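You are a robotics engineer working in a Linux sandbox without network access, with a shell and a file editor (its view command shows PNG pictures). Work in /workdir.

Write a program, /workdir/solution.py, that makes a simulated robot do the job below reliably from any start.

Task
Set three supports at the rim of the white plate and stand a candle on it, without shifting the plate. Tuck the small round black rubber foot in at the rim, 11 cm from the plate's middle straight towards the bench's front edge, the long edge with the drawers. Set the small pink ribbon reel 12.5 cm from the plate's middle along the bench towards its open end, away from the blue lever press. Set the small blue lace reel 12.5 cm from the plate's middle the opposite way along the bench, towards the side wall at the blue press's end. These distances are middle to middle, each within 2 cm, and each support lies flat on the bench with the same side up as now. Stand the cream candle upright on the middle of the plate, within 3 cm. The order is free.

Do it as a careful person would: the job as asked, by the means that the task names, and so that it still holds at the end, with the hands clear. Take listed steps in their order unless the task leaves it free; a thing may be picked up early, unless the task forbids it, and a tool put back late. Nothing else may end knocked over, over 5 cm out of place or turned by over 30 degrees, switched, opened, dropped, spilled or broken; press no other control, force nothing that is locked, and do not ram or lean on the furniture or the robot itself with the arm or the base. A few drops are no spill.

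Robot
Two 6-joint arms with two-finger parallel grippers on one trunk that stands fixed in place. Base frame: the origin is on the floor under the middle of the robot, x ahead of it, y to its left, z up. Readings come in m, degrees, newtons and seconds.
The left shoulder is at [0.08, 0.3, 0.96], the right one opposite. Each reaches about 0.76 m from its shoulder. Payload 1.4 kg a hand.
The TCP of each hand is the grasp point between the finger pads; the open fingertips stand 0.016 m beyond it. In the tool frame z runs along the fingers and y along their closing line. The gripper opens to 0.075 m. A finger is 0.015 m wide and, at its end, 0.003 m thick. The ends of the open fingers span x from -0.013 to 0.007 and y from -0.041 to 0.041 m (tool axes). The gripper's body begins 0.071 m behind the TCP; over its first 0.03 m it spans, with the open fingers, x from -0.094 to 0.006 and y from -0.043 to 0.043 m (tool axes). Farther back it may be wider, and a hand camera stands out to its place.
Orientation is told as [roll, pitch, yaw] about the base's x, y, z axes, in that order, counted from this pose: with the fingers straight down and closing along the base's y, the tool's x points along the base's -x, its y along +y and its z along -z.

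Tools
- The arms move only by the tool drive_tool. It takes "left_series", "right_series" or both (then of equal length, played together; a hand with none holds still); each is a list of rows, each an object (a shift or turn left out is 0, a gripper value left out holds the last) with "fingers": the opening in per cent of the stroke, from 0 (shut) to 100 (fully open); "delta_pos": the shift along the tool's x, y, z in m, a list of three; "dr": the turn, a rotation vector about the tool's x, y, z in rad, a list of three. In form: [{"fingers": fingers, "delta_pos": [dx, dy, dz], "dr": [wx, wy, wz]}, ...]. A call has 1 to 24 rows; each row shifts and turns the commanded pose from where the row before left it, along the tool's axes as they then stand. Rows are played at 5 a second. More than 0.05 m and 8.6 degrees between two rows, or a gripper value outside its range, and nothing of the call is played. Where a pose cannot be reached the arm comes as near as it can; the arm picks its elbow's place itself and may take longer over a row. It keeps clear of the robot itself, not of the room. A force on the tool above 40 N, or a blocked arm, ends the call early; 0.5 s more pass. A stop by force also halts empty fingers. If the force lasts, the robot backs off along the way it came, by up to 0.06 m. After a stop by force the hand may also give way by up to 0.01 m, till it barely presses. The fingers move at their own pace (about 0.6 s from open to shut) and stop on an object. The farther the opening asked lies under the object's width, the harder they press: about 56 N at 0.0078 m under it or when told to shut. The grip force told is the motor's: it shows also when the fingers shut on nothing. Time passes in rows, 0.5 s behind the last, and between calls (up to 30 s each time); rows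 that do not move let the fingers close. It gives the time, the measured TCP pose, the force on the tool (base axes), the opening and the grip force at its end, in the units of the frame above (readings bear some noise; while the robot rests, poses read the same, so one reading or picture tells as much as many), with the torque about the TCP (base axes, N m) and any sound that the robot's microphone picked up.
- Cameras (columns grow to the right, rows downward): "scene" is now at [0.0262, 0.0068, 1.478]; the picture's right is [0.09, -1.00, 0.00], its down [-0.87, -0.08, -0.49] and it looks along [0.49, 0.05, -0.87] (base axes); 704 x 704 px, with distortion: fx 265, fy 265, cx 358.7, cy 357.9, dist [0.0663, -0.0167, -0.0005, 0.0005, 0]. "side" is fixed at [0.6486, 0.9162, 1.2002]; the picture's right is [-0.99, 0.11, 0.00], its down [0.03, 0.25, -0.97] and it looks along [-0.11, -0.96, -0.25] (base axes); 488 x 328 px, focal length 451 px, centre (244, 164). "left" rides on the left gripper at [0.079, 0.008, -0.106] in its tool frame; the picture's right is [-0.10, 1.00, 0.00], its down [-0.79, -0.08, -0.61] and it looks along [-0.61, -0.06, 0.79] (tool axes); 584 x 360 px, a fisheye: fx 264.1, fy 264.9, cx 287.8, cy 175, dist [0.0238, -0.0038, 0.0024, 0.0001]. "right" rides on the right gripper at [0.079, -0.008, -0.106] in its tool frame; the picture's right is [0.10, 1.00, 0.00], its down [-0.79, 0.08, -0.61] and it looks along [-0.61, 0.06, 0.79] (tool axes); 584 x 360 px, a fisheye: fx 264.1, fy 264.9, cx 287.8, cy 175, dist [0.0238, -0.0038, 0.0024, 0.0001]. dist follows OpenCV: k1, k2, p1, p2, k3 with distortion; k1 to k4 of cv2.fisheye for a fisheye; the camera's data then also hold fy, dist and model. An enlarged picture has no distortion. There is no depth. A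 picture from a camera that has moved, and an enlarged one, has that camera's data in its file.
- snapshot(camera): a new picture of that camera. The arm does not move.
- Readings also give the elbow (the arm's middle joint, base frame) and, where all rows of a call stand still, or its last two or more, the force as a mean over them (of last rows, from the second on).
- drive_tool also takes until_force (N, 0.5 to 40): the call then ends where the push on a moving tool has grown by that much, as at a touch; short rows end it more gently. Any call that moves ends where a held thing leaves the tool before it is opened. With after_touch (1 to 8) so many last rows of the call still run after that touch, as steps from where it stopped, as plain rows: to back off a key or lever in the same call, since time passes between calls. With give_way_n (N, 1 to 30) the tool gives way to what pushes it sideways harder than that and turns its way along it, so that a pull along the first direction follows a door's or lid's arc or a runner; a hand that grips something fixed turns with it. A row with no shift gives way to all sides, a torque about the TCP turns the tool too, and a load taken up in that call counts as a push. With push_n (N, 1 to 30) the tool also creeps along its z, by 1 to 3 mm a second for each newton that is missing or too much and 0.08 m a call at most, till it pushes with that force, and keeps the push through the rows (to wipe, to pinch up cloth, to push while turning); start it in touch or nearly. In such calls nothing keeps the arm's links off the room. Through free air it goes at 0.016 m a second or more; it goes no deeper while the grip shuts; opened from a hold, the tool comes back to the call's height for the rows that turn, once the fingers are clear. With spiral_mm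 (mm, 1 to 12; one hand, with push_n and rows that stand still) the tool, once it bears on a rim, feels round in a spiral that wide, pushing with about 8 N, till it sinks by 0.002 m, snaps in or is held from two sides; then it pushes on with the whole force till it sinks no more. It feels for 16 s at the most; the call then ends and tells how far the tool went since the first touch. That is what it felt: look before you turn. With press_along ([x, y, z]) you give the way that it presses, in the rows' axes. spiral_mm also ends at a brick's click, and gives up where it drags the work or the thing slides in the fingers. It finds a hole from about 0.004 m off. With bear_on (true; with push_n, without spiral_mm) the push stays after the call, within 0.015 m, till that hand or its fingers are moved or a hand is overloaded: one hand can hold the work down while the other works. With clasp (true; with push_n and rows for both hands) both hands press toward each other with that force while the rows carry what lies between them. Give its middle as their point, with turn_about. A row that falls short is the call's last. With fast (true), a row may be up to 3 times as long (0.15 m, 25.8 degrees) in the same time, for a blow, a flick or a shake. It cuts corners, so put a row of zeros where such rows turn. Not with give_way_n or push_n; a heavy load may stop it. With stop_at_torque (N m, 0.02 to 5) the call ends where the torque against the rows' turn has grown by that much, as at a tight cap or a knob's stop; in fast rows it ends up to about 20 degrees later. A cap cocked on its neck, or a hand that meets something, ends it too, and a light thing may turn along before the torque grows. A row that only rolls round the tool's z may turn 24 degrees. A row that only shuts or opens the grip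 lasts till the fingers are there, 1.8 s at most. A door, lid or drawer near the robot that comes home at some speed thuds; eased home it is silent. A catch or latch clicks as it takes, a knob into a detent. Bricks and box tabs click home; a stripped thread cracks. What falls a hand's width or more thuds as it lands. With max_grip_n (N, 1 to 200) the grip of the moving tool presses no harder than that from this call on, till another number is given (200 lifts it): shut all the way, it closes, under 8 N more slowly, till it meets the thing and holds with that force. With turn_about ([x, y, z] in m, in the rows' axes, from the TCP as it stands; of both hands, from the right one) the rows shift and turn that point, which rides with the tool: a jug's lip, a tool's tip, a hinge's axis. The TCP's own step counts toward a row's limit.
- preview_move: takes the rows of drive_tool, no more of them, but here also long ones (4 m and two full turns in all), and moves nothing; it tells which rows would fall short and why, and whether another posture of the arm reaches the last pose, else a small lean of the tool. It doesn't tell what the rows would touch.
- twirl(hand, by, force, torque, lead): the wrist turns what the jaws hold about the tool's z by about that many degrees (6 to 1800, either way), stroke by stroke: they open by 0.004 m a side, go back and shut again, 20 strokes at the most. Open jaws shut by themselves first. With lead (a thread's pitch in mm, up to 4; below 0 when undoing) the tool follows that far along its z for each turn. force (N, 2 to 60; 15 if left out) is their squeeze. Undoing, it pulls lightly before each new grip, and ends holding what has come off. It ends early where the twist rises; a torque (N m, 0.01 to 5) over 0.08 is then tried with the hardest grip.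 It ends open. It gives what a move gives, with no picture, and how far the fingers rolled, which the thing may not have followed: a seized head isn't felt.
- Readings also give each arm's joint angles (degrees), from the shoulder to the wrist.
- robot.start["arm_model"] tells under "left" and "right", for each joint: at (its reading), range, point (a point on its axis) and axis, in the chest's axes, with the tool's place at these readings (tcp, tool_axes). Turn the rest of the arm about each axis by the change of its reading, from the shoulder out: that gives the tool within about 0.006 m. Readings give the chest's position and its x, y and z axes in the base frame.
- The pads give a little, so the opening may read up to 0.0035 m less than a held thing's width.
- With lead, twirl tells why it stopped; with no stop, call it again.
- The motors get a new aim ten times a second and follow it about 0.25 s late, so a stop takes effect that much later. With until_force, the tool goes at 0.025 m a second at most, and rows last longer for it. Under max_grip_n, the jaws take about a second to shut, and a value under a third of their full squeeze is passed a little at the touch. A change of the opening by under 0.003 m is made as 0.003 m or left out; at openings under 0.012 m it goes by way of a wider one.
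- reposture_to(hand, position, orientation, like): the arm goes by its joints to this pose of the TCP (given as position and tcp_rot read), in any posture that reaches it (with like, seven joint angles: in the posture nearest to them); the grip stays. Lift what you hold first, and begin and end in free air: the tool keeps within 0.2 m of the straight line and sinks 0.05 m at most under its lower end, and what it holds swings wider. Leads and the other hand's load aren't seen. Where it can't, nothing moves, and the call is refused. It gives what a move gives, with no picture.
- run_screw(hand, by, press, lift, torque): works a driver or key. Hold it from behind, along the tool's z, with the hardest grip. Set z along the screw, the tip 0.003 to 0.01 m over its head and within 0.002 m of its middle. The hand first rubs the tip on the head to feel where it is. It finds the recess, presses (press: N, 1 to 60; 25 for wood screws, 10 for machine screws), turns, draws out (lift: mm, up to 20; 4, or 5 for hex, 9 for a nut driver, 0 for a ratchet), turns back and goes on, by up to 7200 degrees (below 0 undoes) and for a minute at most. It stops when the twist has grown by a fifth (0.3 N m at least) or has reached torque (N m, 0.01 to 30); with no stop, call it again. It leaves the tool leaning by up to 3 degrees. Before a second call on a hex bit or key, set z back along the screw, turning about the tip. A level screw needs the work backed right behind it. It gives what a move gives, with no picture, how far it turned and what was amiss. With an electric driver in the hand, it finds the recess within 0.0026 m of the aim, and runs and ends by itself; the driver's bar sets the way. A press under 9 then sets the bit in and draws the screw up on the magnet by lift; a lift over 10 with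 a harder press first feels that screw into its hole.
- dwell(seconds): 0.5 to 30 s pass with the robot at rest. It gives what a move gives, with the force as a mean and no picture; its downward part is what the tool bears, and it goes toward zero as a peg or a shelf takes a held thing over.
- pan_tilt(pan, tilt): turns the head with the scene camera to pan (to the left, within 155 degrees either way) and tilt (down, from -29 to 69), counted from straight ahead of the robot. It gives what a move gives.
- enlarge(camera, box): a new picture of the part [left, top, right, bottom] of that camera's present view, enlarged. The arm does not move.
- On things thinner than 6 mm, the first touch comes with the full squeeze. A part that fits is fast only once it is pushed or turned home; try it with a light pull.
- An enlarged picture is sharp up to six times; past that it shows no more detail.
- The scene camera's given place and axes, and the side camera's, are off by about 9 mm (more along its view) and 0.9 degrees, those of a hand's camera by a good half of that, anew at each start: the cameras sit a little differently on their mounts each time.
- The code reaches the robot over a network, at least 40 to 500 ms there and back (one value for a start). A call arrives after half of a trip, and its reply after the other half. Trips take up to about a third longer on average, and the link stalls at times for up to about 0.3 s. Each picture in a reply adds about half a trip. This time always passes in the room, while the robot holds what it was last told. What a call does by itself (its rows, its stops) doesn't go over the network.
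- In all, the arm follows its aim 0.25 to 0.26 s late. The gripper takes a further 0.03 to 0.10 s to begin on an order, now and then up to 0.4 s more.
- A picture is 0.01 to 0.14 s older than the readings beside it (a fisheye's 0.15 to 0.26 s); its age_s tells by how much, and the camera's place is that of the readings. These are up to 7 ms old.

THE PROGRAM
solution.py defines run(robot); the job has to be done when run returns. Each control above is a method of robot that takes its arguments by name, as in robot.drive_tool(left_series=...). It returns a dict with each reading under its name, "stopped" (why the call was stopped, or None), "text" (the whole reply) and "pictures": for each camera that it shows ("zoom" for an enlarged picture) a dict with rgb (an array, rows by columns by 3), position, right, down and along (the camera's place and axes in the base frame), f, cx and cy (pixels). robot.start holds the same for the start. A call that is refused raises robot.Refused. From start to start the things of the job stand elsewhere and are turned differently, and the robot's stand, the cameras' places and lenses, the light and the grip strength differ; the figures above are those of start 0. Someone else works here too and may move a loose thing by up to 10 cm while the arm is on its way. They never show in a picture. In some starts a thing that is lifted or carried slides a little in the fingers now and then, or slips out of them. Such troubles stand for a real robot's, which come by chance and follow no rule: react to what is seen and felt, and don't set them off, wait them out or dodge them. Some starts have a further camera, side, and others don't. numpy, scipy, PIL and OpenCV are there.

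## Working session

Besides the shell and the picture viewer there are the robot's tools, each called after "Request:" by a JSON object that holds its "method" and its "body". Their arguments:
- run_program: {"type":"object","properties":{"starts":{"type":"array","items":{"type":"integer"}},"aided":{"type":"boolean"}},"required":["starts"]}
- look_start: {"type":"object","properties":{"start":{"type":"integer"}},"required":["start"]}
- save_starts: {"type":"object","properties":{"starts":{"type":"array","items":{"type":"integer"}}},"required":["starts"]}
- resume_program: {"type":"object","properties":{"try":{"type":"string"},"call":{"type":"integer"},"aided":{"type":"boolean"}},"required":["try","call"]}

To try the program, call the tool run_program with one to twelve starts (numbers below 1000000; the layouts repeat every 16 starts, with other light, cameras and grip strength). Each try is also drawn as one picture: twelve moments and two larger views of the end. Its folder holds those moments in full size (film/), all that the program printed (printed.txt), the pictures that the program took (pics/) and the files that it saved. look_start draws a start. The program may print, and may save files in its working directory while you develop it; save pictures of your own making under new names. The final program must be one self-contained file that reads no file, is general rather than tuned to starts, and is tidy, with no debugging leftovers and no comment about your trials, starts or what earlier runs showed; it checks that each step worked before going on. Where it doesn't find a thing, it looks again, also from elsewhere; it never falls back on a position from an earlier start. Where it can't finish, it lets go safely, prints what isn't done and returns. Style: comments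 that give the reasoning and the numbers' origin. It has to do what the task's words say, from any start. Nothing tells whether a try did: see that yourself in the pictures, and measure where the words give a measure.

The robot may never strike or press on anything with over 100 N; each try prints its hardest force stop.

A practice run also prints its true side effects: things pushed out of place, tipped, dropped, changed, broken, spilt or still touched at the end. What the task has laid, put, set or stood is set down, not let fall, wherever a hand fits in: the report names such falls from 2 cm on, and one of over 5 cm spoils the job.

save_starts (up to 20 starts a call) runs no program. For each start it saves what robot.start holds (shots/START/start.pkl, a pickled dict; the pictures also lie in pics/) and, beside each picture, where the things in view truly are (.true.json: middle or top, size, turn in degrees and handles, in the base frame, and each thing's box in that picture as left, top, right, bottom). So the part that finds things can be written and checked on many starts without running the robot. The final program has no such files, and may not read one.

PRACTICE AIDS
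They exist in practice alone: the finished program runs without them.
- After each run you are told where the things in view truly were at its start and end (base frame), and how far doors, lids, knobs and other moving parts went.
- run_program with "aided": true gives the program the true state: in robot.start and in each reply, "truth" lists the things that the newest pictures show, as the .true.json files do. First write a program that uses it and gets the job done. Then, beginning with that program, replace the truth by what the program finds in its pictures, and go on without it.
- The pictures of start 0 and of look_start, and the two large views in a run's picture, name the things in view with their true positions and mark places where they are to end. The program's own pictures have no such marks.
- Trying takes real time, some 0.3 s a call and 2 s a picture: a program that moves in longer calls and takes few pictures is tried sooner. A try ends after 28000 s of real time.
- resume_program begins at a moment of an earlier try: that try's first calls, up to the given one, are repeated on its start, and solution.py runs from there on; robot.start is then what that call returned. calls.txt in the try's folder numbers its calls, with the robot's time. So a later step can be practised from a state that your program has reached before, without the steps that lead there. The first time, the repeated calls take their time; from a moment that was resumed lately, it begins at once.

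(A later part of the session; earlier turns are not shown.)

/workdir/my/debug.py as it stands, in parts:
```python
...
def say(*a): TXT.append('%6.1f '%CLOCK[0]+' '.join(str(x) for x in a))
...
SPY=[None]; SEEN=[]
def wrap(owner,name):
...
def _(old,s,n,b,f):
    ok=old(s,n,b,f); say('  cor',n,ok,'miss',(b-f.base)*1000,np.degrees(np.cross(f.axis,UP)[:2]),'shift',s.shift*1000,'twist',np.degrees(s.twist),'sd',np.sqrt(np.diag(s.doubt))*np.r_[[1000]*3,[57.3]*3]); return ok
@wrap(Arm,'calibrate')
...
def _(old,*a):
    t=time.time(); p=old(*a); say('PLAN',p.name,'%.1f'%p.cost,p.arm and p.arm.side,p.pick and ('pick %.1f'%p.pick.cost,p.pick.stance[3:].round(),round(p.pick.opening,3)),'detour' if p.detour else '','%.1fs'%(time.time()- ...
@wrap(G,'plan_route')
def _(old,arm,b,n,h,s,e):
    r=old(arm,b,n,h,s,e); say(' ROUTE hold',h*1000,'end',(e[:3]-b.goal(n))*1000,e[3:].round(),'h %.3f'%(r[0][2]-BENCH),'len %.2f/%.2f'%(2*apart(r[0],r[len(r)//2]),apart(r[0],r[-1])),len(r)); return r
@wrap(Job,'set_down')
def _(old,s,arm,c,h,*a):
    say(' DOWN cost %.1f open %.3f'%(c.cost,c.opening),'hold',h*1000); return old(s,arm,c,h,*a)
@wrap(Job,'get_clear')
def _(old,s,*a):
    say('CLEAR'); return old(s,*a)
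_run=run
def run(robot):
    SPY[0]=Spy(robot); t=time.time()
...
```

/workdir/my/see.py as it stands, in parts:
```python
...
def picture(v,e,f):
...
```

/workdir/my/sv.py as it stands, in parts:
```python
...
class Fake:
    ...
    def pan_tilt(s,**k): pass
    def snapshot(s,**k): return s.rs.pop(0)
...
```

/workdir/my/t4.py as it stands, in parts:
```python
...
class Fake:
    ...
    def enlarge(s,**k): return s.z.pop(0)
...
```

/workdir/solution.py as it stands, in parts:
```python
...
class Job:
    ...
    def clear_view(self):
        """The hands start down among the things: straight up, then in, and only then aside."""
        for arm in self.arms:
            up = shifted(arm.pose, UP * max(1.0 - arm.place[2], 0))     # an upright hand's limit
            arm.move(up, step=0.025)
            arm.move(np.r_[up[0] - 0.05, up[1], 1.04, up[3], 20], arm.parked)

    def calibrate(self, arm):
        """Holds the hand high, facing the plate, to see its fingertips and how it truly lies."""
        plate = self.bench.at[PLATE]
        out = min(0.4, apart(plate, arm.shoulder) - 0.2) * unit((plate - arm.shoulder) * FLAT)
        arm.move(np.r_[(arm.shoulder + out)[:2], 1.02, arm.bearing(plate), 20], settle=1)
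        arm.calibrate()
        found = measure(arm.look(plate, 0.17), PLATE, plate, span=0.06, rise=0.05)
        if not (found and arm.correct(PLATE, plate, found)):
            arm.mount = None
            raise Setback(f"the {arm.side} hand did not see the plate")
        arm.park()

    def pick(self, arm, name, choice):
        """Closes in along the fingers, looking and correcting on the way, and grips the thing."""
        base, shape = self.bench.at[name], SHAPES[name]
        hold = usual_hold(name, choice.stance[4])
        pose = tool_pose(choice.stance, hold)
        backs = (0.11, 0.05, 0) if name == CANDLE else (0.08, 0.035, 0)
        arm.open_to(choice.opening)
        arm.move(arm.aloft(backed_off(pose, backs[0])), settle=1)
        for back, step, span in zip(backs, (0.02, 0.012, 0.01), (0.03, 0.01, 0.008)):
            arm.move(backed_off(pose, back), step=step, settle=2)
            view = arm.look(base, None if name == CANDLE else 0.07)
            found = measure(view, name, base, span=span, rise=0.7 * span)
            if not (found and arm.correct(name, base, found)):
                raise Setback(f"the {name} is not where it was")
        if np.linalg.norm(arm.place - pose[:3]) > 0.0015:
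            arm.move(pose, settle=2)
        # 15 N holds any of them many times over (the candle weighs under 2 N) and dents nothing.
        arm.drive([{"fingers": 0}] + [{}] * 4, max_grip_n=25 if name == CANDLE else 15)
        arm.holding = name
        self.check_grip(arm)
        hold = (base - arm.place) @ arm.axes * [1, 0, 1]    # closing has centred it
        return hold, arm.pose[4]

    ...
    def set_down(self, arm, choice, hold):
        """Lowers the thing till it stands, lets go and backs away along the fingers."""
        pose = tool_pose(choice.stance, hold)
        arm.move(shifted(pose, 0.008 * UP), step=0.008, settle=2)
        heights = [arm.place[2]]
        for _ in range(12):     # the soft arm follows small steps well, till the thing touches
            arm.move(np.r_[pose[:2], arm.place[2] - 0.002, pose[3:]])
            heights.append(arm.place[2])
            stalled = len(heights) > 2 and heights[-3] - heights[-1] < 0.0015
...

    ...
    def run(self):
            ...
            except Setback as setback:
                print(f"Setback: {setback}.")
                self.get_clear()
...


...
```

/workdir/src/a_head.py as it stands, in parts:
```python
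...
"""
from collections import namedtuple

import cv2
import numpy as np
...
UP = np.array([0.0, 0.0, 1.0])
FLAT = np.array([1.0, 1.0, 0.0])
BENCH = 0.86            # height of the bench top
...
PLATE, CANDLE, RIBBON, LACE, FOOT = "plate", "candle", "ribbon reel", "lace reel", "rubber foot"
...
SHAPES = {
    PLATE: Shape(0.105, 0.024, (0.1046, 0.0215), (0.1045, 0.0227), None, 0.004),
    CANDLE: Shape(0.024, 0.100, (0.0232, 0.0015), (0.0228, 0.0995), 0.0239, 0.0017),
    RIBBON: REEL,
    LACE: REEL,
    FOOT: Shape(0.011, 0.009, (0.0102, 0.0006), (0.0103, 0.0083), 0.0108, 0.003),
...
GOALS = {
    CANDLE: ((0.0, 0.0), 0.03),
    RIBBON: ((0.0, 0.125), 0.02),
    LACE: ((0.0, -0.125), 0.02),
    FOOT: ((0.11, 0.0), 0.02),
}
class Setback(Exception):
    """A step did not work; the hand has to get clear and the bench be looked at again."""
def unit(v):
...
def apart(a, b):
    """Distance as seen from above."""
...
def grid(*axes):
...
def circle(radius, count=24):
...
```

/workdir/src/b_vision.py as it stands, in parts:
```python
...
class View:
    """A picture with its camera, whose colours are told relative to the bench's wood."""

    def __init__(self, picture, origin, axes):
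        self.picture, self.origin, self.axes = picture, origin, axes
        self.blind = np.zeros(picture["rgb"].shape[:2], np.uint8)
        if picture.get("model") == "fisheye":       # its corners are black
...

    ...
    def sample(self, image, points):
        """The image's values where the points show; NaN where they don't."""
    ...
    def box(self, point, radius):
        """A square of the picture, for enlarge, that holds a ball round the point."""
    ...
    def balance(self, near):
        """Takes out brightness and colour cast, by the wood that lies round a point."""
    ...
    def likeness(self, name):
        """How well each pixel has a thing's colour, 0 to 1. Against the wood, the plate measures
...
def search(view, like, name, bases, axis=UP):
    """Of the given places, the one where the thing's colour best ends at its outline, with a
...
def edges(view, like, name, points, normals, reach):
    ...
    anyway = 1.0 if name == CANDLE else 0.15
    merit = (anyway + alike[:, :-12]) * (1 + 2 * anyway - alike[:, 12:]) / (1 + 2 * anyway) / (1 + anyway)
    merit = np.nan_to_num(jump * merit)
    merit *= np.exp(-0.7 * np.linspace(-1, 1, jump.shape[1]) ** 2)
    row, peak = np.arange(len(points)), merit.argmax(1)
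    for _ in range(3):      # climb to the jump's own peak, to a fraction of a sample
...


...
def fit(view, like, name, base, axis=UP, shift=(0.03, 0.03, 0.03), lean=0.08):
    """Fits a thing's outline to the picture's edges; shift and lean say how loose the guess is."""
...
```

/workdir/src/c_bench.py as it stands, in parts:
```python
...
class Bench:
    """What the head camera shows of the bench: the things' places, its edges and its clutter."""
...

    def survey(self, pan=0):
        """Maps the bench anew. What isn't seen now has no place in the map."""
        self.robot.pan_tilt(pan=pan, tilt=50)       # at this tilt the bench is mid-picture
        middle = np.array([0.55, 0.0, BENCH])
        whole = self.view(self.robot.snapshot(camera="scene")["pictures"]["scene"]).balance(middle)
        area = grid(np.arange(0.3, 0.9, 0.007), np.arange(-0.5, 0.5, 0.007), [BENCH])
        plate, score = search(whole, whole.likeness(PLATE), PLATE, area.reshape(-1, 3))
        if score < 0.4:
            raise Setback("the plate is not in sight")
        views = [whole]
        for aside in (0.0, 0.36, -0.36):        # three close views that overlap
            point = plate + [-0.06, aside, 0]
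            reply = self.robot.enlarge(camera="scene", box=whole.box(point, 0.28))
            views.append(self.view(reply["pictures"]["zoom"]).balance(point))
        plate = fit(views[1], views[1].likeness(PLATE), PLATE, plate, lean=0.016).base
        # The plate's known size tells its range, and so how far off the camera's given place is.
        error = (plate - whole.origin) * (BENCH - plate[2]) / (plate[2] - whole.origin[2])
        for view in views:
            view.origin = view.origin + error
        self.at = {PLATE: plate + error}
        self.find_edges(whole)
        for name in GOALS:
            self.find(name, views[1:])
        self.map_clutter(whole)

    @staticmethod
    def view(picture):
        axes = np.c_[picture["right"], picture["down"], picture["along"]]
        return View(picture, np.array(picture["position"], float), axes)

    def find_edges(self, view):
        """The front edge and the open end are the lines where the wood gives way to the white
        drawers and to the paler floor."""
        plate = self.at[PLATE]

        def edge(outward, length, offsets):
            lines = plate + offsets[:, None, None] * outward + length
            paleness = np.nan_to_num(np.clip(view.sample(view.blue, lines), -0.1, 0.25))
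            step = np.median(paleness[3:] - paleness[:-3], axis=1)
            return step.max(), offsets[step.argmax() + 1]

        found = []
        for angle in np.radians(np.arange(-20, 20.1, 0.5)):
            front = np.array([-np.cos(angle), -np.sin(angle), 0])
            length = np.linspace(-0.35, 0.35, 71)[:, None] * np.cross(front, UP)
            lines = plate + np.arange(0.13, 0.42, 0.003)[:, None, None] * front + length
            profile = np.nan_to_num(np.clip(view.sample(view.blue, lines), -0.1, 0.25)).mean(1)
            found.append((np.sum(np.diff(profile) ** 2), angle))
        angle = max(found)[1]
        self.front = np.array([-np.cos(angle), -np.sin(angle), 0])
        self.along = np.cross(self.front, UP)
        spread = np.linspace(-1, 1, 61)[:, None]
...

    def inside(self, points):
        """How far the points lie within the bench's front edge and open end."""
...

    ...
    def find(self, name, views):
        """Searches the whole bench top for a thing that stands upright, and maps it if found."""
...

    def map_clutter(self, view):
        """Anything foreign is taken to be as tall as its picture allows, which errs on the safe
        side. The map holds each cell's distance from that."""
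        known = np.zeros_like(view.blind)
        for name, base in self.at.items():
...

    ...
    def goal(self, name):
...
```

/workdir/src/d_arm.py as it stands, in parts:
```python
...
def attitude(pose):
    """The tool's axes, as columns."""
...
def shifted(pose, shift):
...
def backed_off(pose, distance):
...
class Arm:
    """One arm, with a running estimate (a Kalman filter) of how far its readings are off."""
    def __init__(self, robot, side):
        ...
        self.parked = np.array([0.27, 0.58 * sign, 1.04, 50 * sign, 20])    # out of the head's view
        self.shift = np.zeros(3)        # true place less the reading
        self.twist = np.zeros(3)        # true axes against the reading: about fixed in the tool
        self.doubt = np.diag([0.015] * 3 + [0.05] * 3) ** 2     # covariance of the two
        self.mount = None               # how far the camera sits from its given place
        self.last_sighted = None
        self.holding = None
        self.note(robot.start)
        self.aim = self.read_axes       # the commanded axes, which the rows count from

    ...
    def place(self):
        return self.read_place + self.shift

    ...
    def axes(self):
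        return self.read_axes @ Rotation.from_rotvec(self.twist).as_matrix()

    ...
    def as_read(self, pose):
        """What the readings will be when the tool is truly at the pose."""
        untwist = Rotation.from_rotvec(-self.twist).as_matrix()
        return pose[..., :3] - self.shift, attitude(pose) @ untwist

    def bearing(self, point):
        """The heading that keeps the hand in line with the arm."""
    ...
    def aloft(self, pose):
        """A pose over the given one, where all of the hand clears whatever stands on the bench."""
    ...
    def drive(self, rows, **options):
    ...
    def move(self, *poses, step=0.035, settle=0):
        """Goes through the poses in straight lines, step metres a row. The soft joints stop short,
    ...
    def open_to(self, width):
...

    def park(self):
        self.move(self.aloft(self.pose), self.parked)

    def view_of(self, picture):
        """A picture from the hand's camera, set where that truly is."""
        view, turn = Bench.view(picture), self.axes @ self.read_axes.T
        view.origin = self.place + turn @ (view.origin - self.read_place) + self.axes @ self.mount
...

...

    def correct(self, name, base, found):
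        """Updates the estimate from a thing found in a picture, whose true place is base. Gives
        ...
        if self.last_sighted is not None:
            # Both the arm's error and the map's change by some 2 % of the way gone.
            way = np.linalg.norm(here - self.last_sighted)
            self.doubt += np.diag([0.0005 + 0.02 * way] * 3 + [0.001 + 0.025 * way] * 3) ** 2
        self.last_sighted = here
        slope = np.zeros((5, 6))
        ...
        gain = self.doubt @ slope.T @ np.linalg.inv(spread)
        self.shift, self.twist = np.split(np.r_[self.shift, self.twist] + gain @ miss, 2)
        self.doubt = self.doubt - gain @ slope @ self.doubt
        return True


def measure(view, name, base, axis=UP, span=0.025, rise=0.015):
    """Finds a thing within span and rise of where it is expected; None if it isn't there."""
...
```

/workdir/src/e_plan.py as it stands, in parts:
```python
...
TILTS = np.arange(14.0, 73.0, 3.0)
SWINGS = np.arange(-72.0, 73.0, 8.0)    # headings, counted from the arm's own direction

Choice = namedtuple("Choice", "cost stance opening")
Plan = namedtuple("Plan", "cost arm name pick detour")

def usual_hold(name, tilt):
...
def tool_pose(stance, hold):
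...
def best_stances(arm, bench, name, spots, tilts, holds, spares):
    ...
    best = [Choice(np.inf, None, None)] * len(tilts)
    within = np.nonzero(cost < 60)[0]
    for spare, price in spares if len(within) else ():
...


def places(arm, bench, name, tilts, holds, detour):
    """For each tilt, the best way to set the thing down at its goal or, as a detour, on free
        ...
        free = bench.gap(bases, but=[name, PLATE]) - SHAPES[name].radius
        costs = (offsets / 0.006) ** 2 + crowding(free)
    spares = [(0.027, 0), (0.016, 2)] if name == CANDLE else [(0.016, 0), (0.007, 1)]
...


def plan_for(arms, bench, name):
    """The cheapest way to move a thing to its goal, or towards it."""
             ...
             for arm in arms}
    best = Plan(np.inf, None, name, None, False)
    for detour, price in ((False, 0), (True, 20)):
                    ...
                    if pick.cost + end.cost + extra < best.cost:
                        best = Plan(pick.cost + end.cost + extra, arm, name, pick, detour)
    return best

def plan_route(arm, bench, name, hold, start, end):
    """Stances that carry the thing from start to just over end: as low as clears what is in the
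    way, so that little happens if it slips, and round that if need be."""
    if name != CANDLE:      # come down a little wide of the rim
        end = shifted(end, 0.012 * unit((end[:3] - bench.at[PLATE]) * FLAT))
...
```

```bash
cd /workdir && cp -r src src_007 && python3 - <<'EOF'
import re
def sub(f,a,b,n=1):
    s=open(f).read(); assert s.count(a)>=1,(f,a); open(f,'w').write(s.replace(a,b) if n==0 else s.replace(a,b,n))
# ---- vision
sub('src/b_vision.py','''    merit = (anyway + alike[:, :-12]) * (1 + 2 * anyway - alike[:, 12:]) / (1 + 2 * anyway) / (1 + anyway)
    merit = np.nan_to_num(jump * merit)
    merit *= np.exp(-0.7 * np.linspace(-1, 1, jump.shape[1]) ** 2)
''','''    inside, outside = (anyway + alike[:, :-12]) / (1 + anyway), 1 - alike[:, 12:] / (1 + 2 * anyway)
    nearness = np.exp(-0.7 * np.linspace(-1, 1, jump.shape[1]) ** 2)
    merit = np.nan_to_num(jump * inside * outside * nearness)
''')
# ---- bench
s=open('src/c_bench.py').read()
a=s.index('        plate = self.at[PLATE]\n\n        def edge'); b=s.index('    def inside')
s=s[:a]+'''        plate = self.at[PLATE]

        def paleness(outward, distances, length):       # along lines that lie square to outward
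            line = np.linspace(-length, length, 61)[:, None] * np.cross(outward, UP)
            blue = view.sample(view.blue, plate + distances[:, None, None] * outward + line)
            return np.nan_to_num(np.clip(blue, -0.1, 0.25))

        def edge(outward, distances, length):
            pale = paleness(outward, distances, length)
            return distances[np.median(pale[3:] - pale[:-3], axis=1).argmax() + 1] * outward

        near, far = np.arange(0.13, 0.42, 0.003), np.arange(0.15, 0.8, 0.004)
        ways = [way for way in circle(1, 720) if way[0] < -0.94]    # within 20 deg of straight back
        self.front = max(ways, key=lambda way: np.var(np.diff(paleness(way, near, 0.35).mean(1))))
        self.along = np.cross(self.front, UP)
        self.corner = plate + edge(self.front, near, 0.3) + edge(self.along, far, 0.2)

'''+s[b:]
a=s.index('    def survey'); b=s.index('    def find_edges')
s=s[:a]+'''    def survey(self, pan=0):
        """Maps the bench anew. What isn't seen now has no place in the map."""
        self.at, self.error = {}, np.zeros(3)
        self.robot.pan_tilt(pan=pan, tilt=50)       # at this tilt the bench is mid-picture
        self.whole = self.look(np.array([0.55, 0.0, BENCH]))
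        area = grid(np.arange(0.3, 0.9, 0.007), np.arange(-0.5, 0.5, 0.007), [BENCH])
        plate, score = search(self.whole, self.whole.likeness(PLATE), PLATE, area.reshape(-1, 3))
        if score < 0.4:
            raise Setback("the plate is not in sight")
        views = [self.look(plate + [-0.06, aside, 0], 0.28) for aside in (0.0, 0.36, -0.36)]
        plate = fit(views[0], views[0].likeness(PLATE), PLATE, plate, lean=0.016).base
        # The plate's known size tells its range, and so how far off the camera's given place is.
        ray = plate - self.whole.origin
        self.error = ray * (BENCH - plate[2]) / ray[2]
        for view in [self.whole, *views]:
            view.origin = view.origin + self.error
        self.at[PLATE] = plate + self.error
        self.find_edges(self.whole)
        for name in GOALS:
            self.find(name, views)
        self.map_clutter()

    def look(self, point, radius=None):
        """A picture from the head: all of it, or with radius the part round the point."""
        if radius:
            reply = self.robot.enlarge(camera="scene", box=self.whole.box(point, radius))
        else:
            reply = self.robot.snapshot(camera="scene")
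        view = View.of(reply["pictures"]["zoom" if radius else "scene"])
        view.origin = view.origin + self.error
        return view.balance(point)

    def plate_moved(self):
        """Looks past the arms whether someone has moved the plate; if so, the map follows."""
        before, steps = self.at[PLATE], np.arange(-0.12, 0.12, 0.005)
        view = self.look(before)
        like = view.likeness(PLATE)
        now, score = search(view, like, PLATE, before + grid(steps, steps, [0]).reshape(-1, 3))
        if score < 0.5 or apart(now, before) < 0.012:
            return False
        now = fit(view, like, PLATE, now, shift=(0.01, 0.01, 0.001), lean=0.016).base
        self.at[PLATE] = now * FLAT + BENCH * UP
        return True

'''+s[b:]
s=s.replace('''    def map_clutter(self, view):''','''    def map_clutter(self):''').replace('''        known = np.zeros_like(view.blind)''','''        view = self.whole
        known = np.zeros_like(view.blind)''')
open('src/c_bench.py','w').write(s)
sub('src/b_vision.py','''    def __init__(self, picture, origin, axes):
        self.picture, self.origin, self.axes = picture, origin, axes
''','''    def __init__(self, picture, origin=None, axes=None):
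        self.picture = picture
        self.origin = np.array(picture["position"], float) if origin is None else origin
        self.axes = np.c_[picture["right"], picture["down"], picture["along"]] if axes is None else axes
''')
sub('src/c_bench.py','View.of(','View(')
# ---- arm
f='src/d_arm.py'
sub(f,'Bench.view(','View(',0)
sub(f,'''        self.shift = np.zeros(3)        # true place less the reading
        self.twist = np.zeros(3)        # true axes against the reading: about fixed in the tool
        self.doubt = np.diag([0.015] * 3 + [0.05] * 3) ** 2     # covariance of the two
''','''        # The true place less the reading, then the true axes' turn, which rides with the tool.
        self.error = np.zeros(6)
        self.doubt = np.diag([0.015] * 3 + [0.05] * 3) ** 2     # its covariance
''')
sub(f,'self.read_place + self.shift','self.read_place + self.error[:3]')
sub(f,'Rotation.from_rotvec(self.twist)','Rotation.from_rotvec(self.error[3:])')
sub(f,'Rotation.from_rotvec(-self.twist)','Rotation.from_rotvec(-self.error[3:])')
sub(f,'pose[..., :3] - self.shift','pose[..., :3] - self.error[:3]')
sub(f,'''        self.shift, self.twist = np.split(np.r_[self.shift, self.twist] + gain @ miss, 2)
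''','''        self.error = self.error + gain @ miss
''')
sub(f,'''            way = np.linalg.norm(here - self.last_sighted)
            self.doubt += np.diag([0.0005 + 0.02 * way] * 3 + [0.001 + 0.025 * way] * 3) ** 2
''','''            self.loosen(np.linalg.norm(here - self.last_sighted))
''')
sub(f,'''            # Both the arm's error and the map's change by some 2 % of the way gone.
''','')
sub(f,'''    def correct(self''','''    def loosen(self, way):
        """Both the arm's error and the map's change by some 2 % of the way gone."""
        self.doubt += np.diag([0.0005 + 0.02 * way] * 3 + [0.001 + 0.025 * way] * 3) ** 2

    def correct(self''')
sub(f,'''    def park(self):''','''    def grips(self, name):
        width = 2 * SHAPES[name].radius     # the pads give; a reel is narrower at its band
        return width - 0.008 < self.width < width + 0.004

    def park(self):''')
sub(f,'''        self.holding = None
''','')
# ---- plan
f='src/e_plan.py'
sub(f,'"cost arm name pick detour"','"cost arm name pick end detour"')
sub(f,'Plan(np.inf, None, name, None, False)','Plan(np.inf, None, name, None, None, False)')
sub(f,'arm, name, pick, detour)','arm, name, pick, end, detour)')
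sub(f,'(offsets / 0.006) ** 2','(offsets / 0.0045) ** 2')
EOF
cat > src/f_job.py <<'EOF'
# ------------------------------------------------------------------------------------- the job

class Job:
    ROUNDS = 16     # four do it if all goes well

    def __init__(self, robot):
        self.robot, self.bench = robot, Bench(robot)
        self.arms = [Arm(robot, "left"), Arm(robot, "right")]

    def clear_view(self):
        """The hands start down among the things: straight up, then in, and only then aside."""
        for arm in self.arms:
            up = shifted(arm.pose, UP * max(1.0 - arm.place[2], 0))     # an upright hand's limit
            arm.move(up, step=0.025)
            arm.move(np.r_[up[0] - 0.05, up[1], 1.04, up[3], 20], arm.parked)

    def sight_plate(self, arm, radius=None, span=0.03):
        plate = self.bench.at[PLATE]
        found = measure(arm.look(plate, radius), PLATE, plate, span=span, rise=0.8 * span)
        if not (found and arm.correct(PLATE, plate, found)):
            raise Setback(f"the {arm.side} hand did not see the plate where it was")

    def calibrate(self, arm, aside):
        """Holds the hand high, facing the plate, to see its fingertips and how it truly lies."""
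        plate = self.bench.at[PLATE]
        out = min(0.4, apart(plate, arm.shoulder) - 0.2) * unit((plate - arm.shoulder) * FLAT)
        arm.move(np.r_[(arm.shoulder + out)[:2], 1.02, arm.bearing(plate) + aside, 20], settle=1)
        arm.calibrate()
        self.sight_plate(arm, radius=0.17, span=0.06)
        arm.calibrated = True
        arm.park()

    def scout(self, arm):
        """Looks down on the bench with a hand's camera, for what the head did not find."""
        for heading in (-45, 0, 45):
            ahead = attitude(np.array([0, 0, 0, heading, 90]))[:, 2]
            arm.move(np.r_[(arm.shoulder + 0.33 * ahead)[:2], 1.03, heading, 20], settle=1)
            view = arm.look(arm.place + 0.1 * ahead)
            for name in GOALS:
                if name not in self.bench.at:
                    self.bench.find(name, [view])
        arm.park()
        self.bench.map_clutter()

    def rehearse(self, plan):
        """Gives the arm's error at the place, measured against the plate with the empty hand held
        over there. Later the hand is too low, and too full, to see the plate well."""
        pose = tool_pose(plan.end.stance, usual_hold(plan.name, plan.end.stance[4]))
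        plan.arm.move(plan.arm.aloft(backed_off(pose, 0.11 if plan.name == CANDLE else 0.05)))
        self.sight_plate(plan.arm)
        return plan.arm.error

    def pick(self, arm, name, choice):
        """Closes in along the fingers, looking and correcting on the way, and grips the thing."""
        base = self.bench.at[name]
        pose = tool_pose(choice.stance, usual_hold(name, choice.stance[4]))
        backs = (0.11, 0.05, 0) if name == CANDLE else (0.08, 0.035, 0)
        arm.move(arm.aloft(backed_off(pose, backs[0])), settle=1)
        for back, step, span in zip(backs, (0.02, 0.012, 0.01), (0.03, 0.01, 0.008)):
            arm.move(backed_off(pose, back), step=step, settle=2)
            view = arm.look(base, None if name == CANDLE else 0.07)
            found = measure(view, name, base, span=span, rise=0.7 * span)
            if not (found and arm.correct(name, base, found)):
                raise Setback(f"the {name} is not where it was")
        if np.linalg.norm(arm.place - pose[:3]) > 0.0015:
            arm.move(pose, settle=2)
        # 15 N holds any of them many times over (the candle weighs under 2 N) and dents nothing.
        arm.drive([{"fingers": 0}] + [{}] * 4, max_grip_n=25 if name == CANDLE else 15)
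        if not arm.grips(name):
            raise Setback(f"the fingers missed the {name}")
        hold = (base - arm.place) @ arm.axes * [1, 0, 1]    # closing has centred it
        return Grip(name, hold, arm.pose[4])

    @staticmethod
    def inspect(arm, grip):
        """The grip as it is now. Only the long candle can slide or swing far enough to matter."""
        if not arm.grips(grip.name):
            raise Setback(f"the {grip.name} slipped out")
        if grip.name != CANDLE:
            return grip
        base, upright = arm.place + arm.axes @ grip.hold, attitude(np.r_[0, 0, 0, 0, grip.tilt])[2]
        found = measure(arm.look(base), CANDLE, base, arm.axes @ upright, span=0.012, rise=0.025)
        if not found or abs((found.base - arm.place) @ arm.axes[:, 1]) > 0.004:
            return grip     # not between the pads, so a false find
        hold, axis = (found.base - arm.place) @ arm.axes, found.axis @ arm.axes
        tilt = np.degrees(np.arctan2(-axis[0], -axis[2]))
        if abs(tilt - grip.tilt) > 5:       # a smaller lean rights itself on being set down
            return Grip(CANDLE, hold, tilt)
        return grip._replace(hold=hold) if np.linalg.norm(hold - grip.hold) > 0.004 else grip

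    def carry(self, plan, grip, error_there):
        """Carries the thing to just over its place, planning anew if it slides or the plate is
        moved. If there is no way on, it goes back to where it came from."""
        arm, bench, trail = plan.arm, self.bench, []
        error_here = arm.error
        try:
            for _ in range(6):
                for detour in (plan.detour, True):
                    end = places(arm, bench, grip.name, np.r_[grip.tilt], grip.hold[None], detour)[0]
                    if end.cost < TOO_COSTLY:
                        break
                else:
                    break
                start = np.r_[arm.place + arm.axes @ grip.hold, arm.pose[3], grip.tilt]
                route = plan_route(arm, bench, grip, start, end.stance)
                for stance, error in zip(route, np.linspace(arm.error, error_there, len(route))):
                    arm.error = error
                    arm.move(tool_pose(stance, grip.hold), step=0.015, settle=1)
                    trail.append(stance)
                    before, grip = grip, self.inspect(arm, grip)
                    if bench.plate_moved() or grip is not before:
                        break
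                else:
                    return end, grip
        except Setback:
            if not arm.grips(grip.name):
                raise
        arm.error = error_here
        back = [np.r_[stance[:4], grip.tilt] for stance in [*trail[::-1], plan.pick.stance]]
        for stance in back[:-1]:
            arm.move(tool_pose(stance, grip.hold), step=0.015)
        return plan.pick._replace(stance=back[-1]), grip

    @staticmethod
    def set_down(arm, end, grip):
        """Lowers the thing till it stands, lets go and backs away along the fingers."""
        pose = tool_pose(end.stance, grip.hold)
        arm.move(shifted(pose, 0.008 * UP), step=0.008, settle=2)
        heights = [arm.place[2]]
        for _ in range(12):     # the soft arm follows small steps well, till the thing touches
            arm.move(np.r_[pose[:2], arm.place[2] - 0.002, pose[3:]])
            heights.append(arm.place[2])
            stalled = len(heights) > 2 and heights[-3] - heights[-1] < 0.0015
            if stalled and heights[-1] < pose[2] + 0.004:
                break
        arm.move(shifted(arm.pose, 0.002 * UP))
        arm.open_to(end.opening)
        arm.move(shifted(arm.pose, 0.018 * UP), step=0.01)  # the joints' friction takes 1 cm of it
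        arm.move(backed_off(shifted(pose, 0.005 * UP), 0.08), step=0.015)

    def transfer(self, plan):
        arm = plan.arm
        arm.open_to(plan.pick.opening)
        error_there = None if plan.detour else self.rehearse(plan)
        grip = self.pick(arm, plan.name, plan.pick)
        end, grip = self.carry(plan, grip, arm.error if plan.detour else error_there)
        self.set_down(arm, end, grip)
        arm.loosen(0.3)     # it was last corrected about that far from here
        arm.park()

    def get_clear(self):
        """Brings the hands out, each as well as it can, with less trust in their estimates."""
        for arm in self.arms:
            if apart(arm.place, arm.parked) > 0.05:
                arm.loosen(0.4)
                with suppress(Setback):
                    arm.open_to(arm.width + 0.012)
                    arm.move(shifted(arm.pose, 0.012 * UP), step=0.01)
                    arm.move(backed_off(arm.pose, 0.06), step=0.015)
                with suppress(Setback):
                    arm.move(arm.aloft(arm.pose))
                with suppress(Setback):
                    arm.move(arm.parked)

    def undone(self):
        """The things not seen well within their tolerance; 4 mm of it is kept for the map's error."""
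        bench = self.bench
        return [name for name, (_, tolerance) in GOALS.items() if name not in bench.at
                or apart(bench.at[name], bench.goal(name)) > tolerance - 0.004]

    def next_plan(self):
        """The first plan that is easy, else the least hard, since each move may make room."""
        plans = []
        for name in self.undone():
            if name in self.bench.at:
                plans.append(plan_for(self.arms, self.bench, name))
                if plans[-1].cost < 20:
                    break
        plan = min(plans, key=lambda plan: plan.cost, default=None)
        if plan is None or plan.cost > 2 * TOO_COSTLY:
            raise Setback(f"no way found to move the {' or the '.join(self.undone())}")
        return plan

    def run(self):
        with suppress(Setback):
            self.clear_view()
        setbacks = 0
        for rounds_left in range(self.ROUNDS, -1, -1):
            aside = (0, 12, -12)[setbacks % 3]      # after a setback, look from another angle
            try:
                self.bench.survey(aside)
                if not self.undone() or not rounds_left:
                    break
                for arm in self.arms:
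                    if not arm.calibrated:
                        self.calibrate(arm, aside)
                for arm in self.arms:
                    if len(self.bench.at) < len(SHAPES):
                        self.scout(arm)
                if not self.undone():
                    break
                self.transfer(self.next_plan())
            except (Setback, self.robot.Refused) as setback:
                print(f"Setback: {setback}.")
                setbacks += 1
                self.get_clear()
        for name in self.undone():
            print(f"Not done: the {name} is not seen in its place.")


def run(robot):
    Job(robot).run()
EOF
python3 - <<'EOF'
def sub(f,a,b,n=1):
    s=open(f).read(); assert s.count(a)>=1,(f,a); open(f,'w').write(s.replace(a,b) if n==0 else s.replace(a,b,n))
sub('/workdir/src/a_head.py','from collections import namedtuple\n','from collections import namedtuple\nfrom contextlib import suppress\n')
f='/workdir/src/e_plan.py'
sub(f,'''Choice = namedtuple(''','''TOO_COSTLY = 60                         # a gap of -1 cm, or a pose out of reach

Grip = namedtuple("Grip", "name hold tilt")
Choice = namedtuple(''')
sub(f,'''own direction

TOO''','''own direction
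TOO''')
sub(f,'cost < 60','cost < TOO_COSTLY')
sub(f,'def plan_route(arm, bench, name, hold, start, end):','def plan_route(arm, bench, grip, start, end):')
sub(f,'''    if name != CANDLE:      # come down''','''    name, hold, _ = grip
    if name != CANDLE:      # come down''')
f='/workdir/src/d_arm.py'
sub(f,'''        self.mount = None               # how far the camera sits from its given place
''','''        self.mount = np.zeros(3)        # how far the camera sits from its given place
        self.calibrated = False
''')
sub(f,'''            self.mount = None
''','')
f='/workdir/my/debug.py'
sub(f,"s.shift*1000,'twist',np.degrees(s.twist)","s.error[:3]*1000,'twist',np.degrees(s.error[3:])")
sub(f,"""def _(old,arm,b,n,h,s,e):
    r=old(arm,b,n,h,s,e);""","""def _(old,arm,b,g,s,e):
    n,h,_t=g; r=old(arm,b,g,s,e);""")
sub(f,"""@wrap(Job,'set_down')
def _(old,s,arm,c,h,*a):
    say(' DOWN cost %.1f open %.3f'%(c.cost,c.opening),'hold',h*1000); return old(s,arm,c,h,*a)""",
"""@wrap(Job,'set_down')
def _(old,s,arm,c,g,*a):
    say(' DOWN cost %.1f open %.3f'%(c.cost,c.opening),'hold',g.hold*1000); return old(arm,c,g,*a)
@wrap(Bench,'plate_moved')
def _(old,s):
    r=old(s); say('  #%d pm'%SPY[0].n,r,'%.2f'%SCORE); return r
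_print=print
def print(*a): say('PRINT',*a); _print(*a)""")
sub(f,"'detour' if p.detour","p.end and ('end %.1f'%p.end.cost,p.end.stance[3].round()),'detour' if p.detour")
EOF
sed -n 1,60p my/t5.py; my/mk.sh dev
```

```text
# planner on all layouts, clutter from true boxes
import sys,time; sys.path.insert(0,'/workdir/my')
import pickle,numpy as np
from lay import things
exec(''.join(open('/workdir/src/'+f).read() for f in('a_head.py','b_vision.py','c_bench.py','d_arm.py','e_plan.py')))
np.set_printoptions(suppress=True,linewidth=200,precision=0)
class R: pass
def world(s):
    d=things(s); r=R(); r.start=pickle.load(open(f'/workdir/shots/{s}/start.pkl','rb'))
    b=Bench(r); b.at={n:np.r_[d[n]['centre'][:2],BENCH] for n in SHAPES}
    b.front=np.array([-1.,0,0]); b.along=np.array([0,1.,0]); e=d['bench front edge']; b.corner=np.array([e['top'][0]-.115,e['top'][1]+e['size'][0]/2,BENCH])
    cells=b.CORNER+b.CELL*grid(*map(np.arange,b.CELLS)); full=np.zeros(b.CELLS,bool)
    so=d['laundry soap bar']['centre']; te=d['battery tester']['centre']
    for c,h,H in((so,(.03,.045),.07),(te,(.035,.052),.12),((te[0]+.205,te[1]+.09),(.055,.08),.07)):
        full|=(abs(cells[...,0]-c[0])<h[0])&(abs(cells[...,1]-c[1])<h[1])&(cells[...,2]<BENCH+H)
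    b.clutter=ndimage.distance_transform_edt(~full,b.CELL)-b.CELL/2
    return b,[Arm(r,'left'),Arm(r,'right')]
if __name__=='__main__':
  for s in range(16):
    b,arms=world(s); out=[]; t=time.time()
    for n in GOALS:
        p=plan_for(arms,b,n); tilt=p.pick.stance[4]; h=usual_hold(n,tilt)
        c=places(p.arm,b,n,np.array([tilt]),h[None],p.detour)[0]; r=plan_route(p.arm,b,n,h,p.pick.stance,c.stance)
        g=hand_gap(b,n,tool_pose(c.stance,h),c.opening); g0=hand_gap(b,n,tool_pose(p.pick.stance,h),p.pick.opening)
        out.append(f"{n[:4]} {p.arm.side[0]}{'D' if p.detour else ''} {p.cost:2.0f} t{tilt:.0f} h{p.pick.stance[3]:3.0f}>{c.stance[3]:3.0f} g{g0*1e3:2.0f}/{g*1e3:2.0f} o{apart(c.stance,b.goal(n))*1e3:2.0f} z{(r[0][2]-BENCH)*100:.0f}")
        b.at[n]=c.stance[:3]
    print('%2d'%s,' | '.join(out),'%.0fs'%(time.time()-t))
1154 solution.py
```

```bash
cd /workdir && sed -i 's/plan_route(p.arm,b,n,h,p.pick.stance/plan_route(p.arm,b,Grip(n,h,tilt),p.pick.stance/' my/t5.py && python3 my/t5.py
```

```text
 0 cand l  0 t56 h 13>-23 g39/37 o 0 z4 | ribb l  8 t47 h 22>-52 g13/ 6 o 7 z2 | lace r  9 t47 h 26> 43 g13/ 7 o10 z2 | rubb r 11 t41 h-73>  4 g14/ 6 o10 z2 1s
 1 cand l  0 t53 h -5>-29 g50/35 o 0 z4 | ribb l  5 t47 h 10>-66 g13/ 9 o 7 z2 | lace r  6 t44 h -5> 64 g18/ 8 o 7 z2 | rubb r  8 t41 h  4>  1 g27/ 7 o10 z2 1s
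 2 cand l  2 t68 h-23>-30 g22/26 o 0 z4 | ribb l 11 t47 h-28>-36 g13/ 6 o10 z2 | lace r 10 t47 h -9> 43 g13/ 7 o10 z2 | rubb r 16 t47 h-80>  3 g 6/ 6 o10 z2 1s
 3 cand l  0 t56 h 12>-18 g43/37 o 0 z4 | ribb l 10 t44 h-21>-14 g21/ 5 o10 z2 | lace r 17 t50 h 23> 24 g 5/ 5 o10 z2 | rubb r 21 t47 h-68>  7 g 6/ 7 o12 z2 1s
 4 cand l  0 t50 h -3>-38 g38/35 o 0 z4 | ribb l  3 t38 h  6>-76 g37/10 o 4 z2 | lace r  5 t38 h-36> 74 g37/ 9 o 4 z4 | rubb r  8 t41 h -9> -2 g17/ 6 o10 z2 2s
 5 cand l  0 t41 h-12>-33 g81/35 o 0 z4 | ribb l  3 t35 h 10>-77 g44/ 9 o 4 z2 | lace r  3 t38 h  7> 74 g37/ 9 o 4 z2 | rubb r  8 t41 h -6> -2 g27/ 6 o10 z2 1s
 6 cand l  1 t59 h-11>-33 g37/39 o 0 z4 | ribb l  6 t47 h-43>-62 g13/ 7 o 7 z2 | lace r  6 t47 h-37> 68 g13/ 7 o 4 z2 | rubb r  8 t41 h -9> -3 g27/ 6 o10 z2 1s
 7 cand r  2 t68 h 45> 14 g22/26 o 0 z4 | ribb l  3 t47 h-14>-75 g13/10 o 4 z2 | lace r  6 t38 h -6> 63 g37/ 7 o 7 z2 | rubb r  9 t41 h-59>  2 g13/ 6 o10 z2 2s
 8 cand l  1 t68 h  5>-29 g22/26 o 0 z4 | ribb l 10 t47 h -4>-35 g13/ 6 o10 z2 | lace r  9 t47 h-37> 44 g13/ 7 o10 z2 | rubb r  8 t41 h -1>  4 g27/ 6 o10 z2 1s
 9 cand l  1 t62 h 10>-36 g32/34 o 0 z4 | ribb l  5 t47 h-54>-66 g13/ 9 o 7 z2 | lace r  5 t41 h 16> 63 g29/ 8 o 7 z2 | rubb r  8 t41 h -0>  2 g27/ 7 o10 z2 1s
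10 cand l  0 t53 h  9>-21 g38/35 o 0 z4 | ribb l  8 t47 h  1>-57 g13/ 7 o 7 z2 | lace r  9 t47 h 10> 46 g13/ 8 o10 z2 | rubb r 12 t47 h-72> -1 g10/ 7 o10 z2 1s
11 cand l  0 t41 h 14>-27 g81/35 o 0 z4 | ribb l  4 t38 h 14>-71 g37/ 8 o 4 z2 | lace r  3 t44 h 19> 78 g21/11 o 4 z2 | rubb r  8 t41 h-15>  0 g22/ 7 o10 z2 2s
12 cand l  8 t71 h-11>-34 g16/21 o 6 z4 | ribb l 15 t50 h-19>-24 g 5/ 5 o10 z2 | lace r 10 t47 h-43> 45 g 9/ 7 o10 z2 | rubb r  8 t41 h  4> -3 g27/ 6 o10 z2 1s
13 cand l  1 t65 h  2>-31 g27/30 o 0 z4 | ribb l  8 t47 h-12>-53 g13/ 6 o 7 z2 | lace r  7 t47 h 23> 59 g13/ 8 o 7 z2 | rubb r  9 t41 h-44> -4 g20/ 6 o10 z2 1s
14 cand l  1 t56 h 17>-28 g43/37 o 0 z4 | ribb l  7 t47 h-30>-57 g13/ 7 o 7 z2 | lace rD 26 t14 h  5> 20 g 7/50 o135 z2 | rubb r  8 t41 h-38>  1 g13/ 7 o10 z4 2s
15 cand r  3 t71 h 38> 16 g 9/21 o 0 z4 | ribb l 10 t47 h-22>-43 g13/ 7 o10 z2 | lace r  9 t44 h 61> 51 g21/ 6 o 7 z2 | rubb r  8 t41 h-13> -4 g27/ 6 o10 z2 1s
```

Request:
{"method": "run_program", "body": {"starts": [2,3,12], "aided": true}}

```text
start 2: the program ran to its end; ended at 589 s after 363 calls; force stops 0; side effects: none; picture: runs/008_start2/film.png
truly, at the start (base frame, m): rubber foot middle [0.547, -0.365, 0.864], turned 90.0 degrees; bench front edge top [0.505, -0.332, 0.86], turned -90.0 degrees; ribbon reel middle [0.442, 0.273, 0.87], turned 168.0 degrees; bench top top [0.905, -0.332, 0.86], turned -90.0 degrees; lace reel middle [0.407, -0.152, 0.87], turned 50.0 degrees; candle middle [0.493, 0.368, 0.91], turned -170.0 degrees; plate middle [0.665, -0.051, 0.872], turned -90.0 degrees; battery tester test button middle [0.488, -0.555, 0.877], slid to -0.0 (shut 0.0, open 0.002); battery tester middle [0.503, -0.535, 0.902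], turned -90.0 degrees; laundry soap bar middle [0.46, -0.395, 0.877], turned -90.0 degrees; battery tester contact arm middle [0.518, -0.5, 0.956], turned to 95.0 degrees (shut 0.0, open 95.0); left bench drawer middle [0.572, 0.174, 0.721], slid to 0.0 (shut 0.0, open 0.328); middle bench drawer middle [0.572, -0.332, 0.722], slid to 0.0 (shut 0.0, open 0.328); rolled socks middle [0.686, -0.62, 0.883]; checked tea towel middle [0.522, -0.852, 0.861], its own corners [[0.399, -0.726, 0.861], [0.395, -0.965, 0.861], [0.636, -0.972, 0.861], [0.641, -0.733, 0.861]], 100% lying open; rechargeable battery middle [0.708, -0.49, 0.871], turned -174.0 degrees
truly, at the end (base frame, m): rubber foot middle [0.547, -0.365, 0.864], turned 90.0 degrees; bench front edge top [0.505, -0.332, 0.86], turned -90.0 degrees; ribbon reel middle [0.442, 0.273, 0.87], turned 168.0 degrees; bench top top [0.905, -0.332, 0.86], turned -90.0 degrees; lace reel middle [0.407, -0.152, 0.87], turned 50.0 degrees; candle middle [0.493, 0.368, 0.91], turned -170.0 degrees; plate middle [0.665, -0.051, 0.872], turned -90.0 degrees; battery tester contact arm middle [0.518, -0.5, 0.956], turned to 95.0 degrees (shut 0.0, open 95.0); battery tester test button middle [0.488, -0.555, 0.877], slid to -0.0 (shut 0.0, open 0.002); battery tester middle [0.503, -0.535, 0.902], turned -90.0 degrees; laundry soap bar middle [0.46, -0.395, 0.877], turned -90.0 degrees; checked tea towel middle [0.522, -0.852, 0.861], its own corners [[0.399, -0.726, 0.861], [0.395, -0.965, 0.861], [0.636, -0.972, 0.861], [0.641, -0.733, 0.861]], 100% lying open; rolled socks middle [0.686, -0.62, 0.883]; rechargeable battery middle [0.708, -0.49, 0.871], turned -174.0 degrees
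truly, parts that move: battery tester test button slides from 0 (shut) to 2 (open) mm: -0 at the start, -0 to -0 on the way, -0 at the end; battery tester contact arm turns from 0 (shut) to 95 (open) degrees: 95 at the start, 95 to 95 on the way, 95 at the end; left bench drawer slides from 0 (shut) to 328 (open) mm: 0 at the start, 0 to 0 on the way, 0 at the end; middle bench drawer slides from 0 (shut) to 328 (open) mm: 0 at the start, 0 to 0 on the way, 0 at the end
Setback: the right fingertips were not seen clearly.
Setback: the left hand did not see the plate where it was.
Setback: the left hand did not see the plate where it was.
Setback: the left hand did not see the plate where it was.
Setback: the left hand did not see the plate where it was.
Setback: the left hand did not see the plate where it was.
Setback: the left hand did not see the plate where it was.
Setback: the left hand did not see the plate where it was.
Setback: the left hand did not see the plate where it was.
Setback: the left hand did not see the plate where it was.
Setback: the left hand did not see the plate where it was.
Setback: the left hand did not see the plate where it was.
Setback: the left hand did not see the plate where it was.
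Setback: the left hand did not see the plate where it was.
Setback: the left hand did not see the plate where it was.
Setback: the left hand did not see the plate where it was.
Not done: the candle is not seen in its place.
Not done: the ribbon reel is not seen in its place.
Not done: the lace reel is not seen in its place.
Not done: the rubber foot is not seen in its place.

start 3: the program ran to its end; ended at 315 s after 256 calls; force stops 0; side effects: none; picture: runs/008_start3/film.png
truly, at the start (base frame, m): rubber foot middle [0.564, -0.333, 0.864], turned 141.0 degrees; bench front edge top [0.505, -0.182, 0.86], turned -90.0 degrees; ribbon reel middle [0.412, 0.37, 0.87], turned -99.0 degrees; bench top top [0.905, -0.182, 0.86], turned -90.0 degrees; lace reel middle [0.495, -0.118, 0.87], turned 23.0 degrees; candle middle [0.484, 0.456, 0.91], turned 158.0 degrees; plate middle [0.677, 0.104, 0.872], turned -90.0 degrees; battery tester middle [0.503, -0.495, 0.902], turned -90.0 degrees; laundry soap bar middle [0.46, -0.355, 0.877], turned -90.0 degrees; battery tester contact arm middle [0.518, -0.46, 0.956], turned to 95.0 degrees (shut 0.0, open 95.0); left bench drawer middle [0.572, 0.324, 0.721], slid to 0.0 (shut 0.0, open 0.328); checked tea towel middle [0.522, -0.702, 0.861], its own corners [[0.399, -0.576, 0.861], [0.395, -0.815, 0.861], [0.636, -0.822, 0.861], [0.641, -0.583, 0.861]], 100% lying open; rolled socks middle [0.686, -0.47, 0.883]; right bench drawer middle [0.572, -0.689, 0.721], slid to 0.0 (shut 0.0, open 0.328); press stud middle [0.69, -0.608, 0.866], turned -90.0 degrees; press stud middle [0.697, -0.64, 0.866], turned -90.0 degrees
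truly, at the end (base frame, m): rubber foot middle [0.555, 0.107, 0.864], turned -156.0 degrees; bench front edge top [0.505, -0.182, 0.86], turned -90.0 degrees; ribbon reel middle [0.677, 0.235, 0.87], turned -178.0 degrees; bench top top [0.905, -0.182, 0.86], turned -90.0 degrees; lace reel middle [0.678, -0.027, 0.87], turned 40.0 degrees; candle middle [0.675, 0.105, 0.915], turned 114.0 degrees; plate middle [0.677, 0.104, 0.872], turned -90.0 degrees; battery tester test button middle [0.488, -0.515, 0.877], slid to -0.0 (shut 0.0, open 0.002); battery tester contact arm middle [0.518, -0.46, 0.956], turned to 95.0 degrees (shut 0.0, open 95.0); battery tester middle [0.503, -0.495, 0.902], turned -90.0 degrees; laundry soap bar middle [0.46, -0.355, 0.877], turned -90.0 degrees; checked tea towel middle [0.522, -0.702, 0.861], its own corners [[0.399, -0.576, 0.861], [0.395, -0.815, 0.861], [0.636, -0.822, 0.861], [0.641, -0.583, 0.861]], 100% lying open; curtain rings drawer middle [0.07, -0.884, 1.019], slid to 0.0 (shut 0.0, open 0.117); thimbles drawer middle [0.07, -0.884, 1.103], slid to 0.0 (shut 0.0, open 0.117); grey thread drawer middle [0.07, -0.884, 1.187], slid to 0.0 (shut 0.0, open 0.117); toggles drawer middle [-0.03, -0.884, 1.019], slid to 0.0 (shut 0.0, open 0.117)
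truly, parts that move: battery tester contact arm turns from 0 (shut) to 95 (open) degrees: 95 at the start, 95 to 95 on the way, 95 at the end; left bench drawer slides from 0 (shut) to 328 (open) mm: 0 at the start, 0 to 0 on the way, 0 at the end; right bench drawer slides from 0 (shut) to 328 (open) mm: 0 at the start, 0 to 0 on the way, 0 at the end; battery tester test button slides from 0 (shut) to 2 (open) mm: -0 at the start, -0 to -0 on the way, -0 at the end; middle bench drawer slides from 0 (shut) to 328 (open) mm: 0 at the start, 0 to 0 on the way, 0 at the end; wind-up lantern power switch slides from 0 (shut) to 12 (open) mm: -0 at the start, -0 to -0 on the way, -0 at the end; clothes peg jaw turns from 0 (shut) to 17 (open) degrees: -0 at the start, -0 to -0 on the way, -0 at the end; kitchen scale tare button slides from 0 (shut) to 2 (open) mm: -0 at the start, -0 to -0 on the way, -0 at the end
Setback: the left fingertips were not seen clearly.

start 12: the program ran to its end; ended at 358 s after 239 calls; force stops 0; side effects: none; picture: runs/008_start12/film.png
truly, at the start (base frame, m): rubber foot middle [0.547, -0.267, 0.864], turned 38.0 degrees; bench front edge top [0.505, -0.332, 0.86], turned -90.0 degrees; ribbon reel middle [0.55, 0.136, 0.87], turned 121.0 degrees; bench top top [0.905, -0.332, 0.86], turned -90.0 degrees; lace reel middle [0.483, -0.384, 0.87], turned -4.0 degrees; candle middle [0.547, 0.339, 0.91], turned -106.0 degrees; plate middle [0.666, -0.109, 0.872], turned -90.0 degrees; laundry soap bar middle [0.432, -0.47, 0.877], turned -90.0 degrees; battery tester test button middle [0.46, -0.63, 0.877], slid to -0.0 (shut 0.0, open 0.002); battery tester middle [0.475, -0.61, 0.902], turned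 -90.0 degrees; battery tester contact arm middle [0.49, -0.575, 0.956], turned to 95.0 degrees (shut 0.0, open 95.0); left bench drawer middle [0.572, 0.174, 0.721], slid to 0.0 (shut 0.0, open 0.328); checked tea towel middle [0.522, -0.852, 0.861], its own corners [[0.399, -0.726, 0.861], [0.395, -0.965, 0.861], [0.636, -0.972, 0.861], [0.641, -0.733, 0.861]], 100% lying open; middle bench drawer middle [0.572, -0.332, 0.722], slid to 0.0 (shut 0.0, open 0.328); rolled socks middle [0.686, -0.62, 0.883]; rechargeable battery middle [0.708, -0.49, 0.871], turned -174.0 degrees
truly, at the end (base frame, m): rubber foot middle [0.547, -0.267, 0.864], turned 38.0 degrees; bench front edge top [0.505, -0.332, 0.86], turned -90.0 degrees; ribbon reel middle [0.55, 0.136, 0.87], turned 121.0 degrees; bench top top [0.905, -0.332, 0.86], turned -90.0 degrees; lace reel middle [0.483, -0.384, 0.87], turned -4.0 degrees; candle middle [0.547, 0.339, 0.91], turned -106.0 degrees; plate middle [0.666, -0.109, 0.872], turned -90.0 degrees; battery tester contact arm middle [0.49, -0.575, 0.956], turned to 95.0 degrees (shut 0.0, open 95.0); laundry soap bar middle [0.432, -0.47, 0.877], turned -90.0 degrees; battery tester test button middle [0.46, -0.63, 0.877], slid to -0.0 (shut 0.0, open 0.002); battery tester middle [0.475, -0.61, 0.902], turned -90.0 degrees; checked tea towel middle [0.522, -0.852, 0.861], its own corners [[0.399, -0.726, 0.861], [0.395, -0.965, 0.861], [0.636, -0.972, 0.861], [0.641, -0.733, 0.861]], 100% lying open; rolled socks middle [0.686, -0.62, 0.883]
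truly, parts that move: battery tester test button slides from 0 (shut) to 2 (open) mm: -0 at the start, -0 to -0 on the way, -0 at the end; battery tester contact arm turns from 0 (shut) to 95 (open) degrees: 95 at the start, 95 to 95 on the way, 95 at the end; left bench drawer slides from 0 (shut) to 328 (open) mm: 0 at the start, 0 to 0 on the way, 0 at the end; middle bench drawer slides from 0 (shut) to 328 (open) mm: 0 at the start, 0 to 0 on the way, 0 at the end; right bench drawer slides from 0 (shut) to 328 (open) mm: 0 at the start, 0 to 0 on the way, 0 at the end
Setback: the left hand did not see the plate where it was.
Setback: the left hand did not see the plate where it was.
Setback: the left hand did not see the plate where it was.
Setback: the left hand did not see the plate where it was.
Setback: the left hand did not see the plate where it was.
Setback: the left hand did not see the plate where it was.
Setback: the left hand did not see the plate where it was.
Setback: the left hand did not see the plate where it was.
Setback: the left hand did not see the plate where it was.
Setback: the left hand did not see the plate where it was.
Setback: the left hand did not see the plate where it was.
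Setback: the left hand did not see the plate where it was.
Setback: the left hand did not see the plate where it was.
Setback: the left hand did not see the plate where it was.
Setback: the left hand did not see the plate where it was.
Setback: the left hand did not see the plate where it was.
Not done: the candle is not seen in its place.
Not done: the ribbon reel is not seen in its place.
Not done: the lace reel is not seen in its place.
Not done: the rubber foot is not seen in its place.
```

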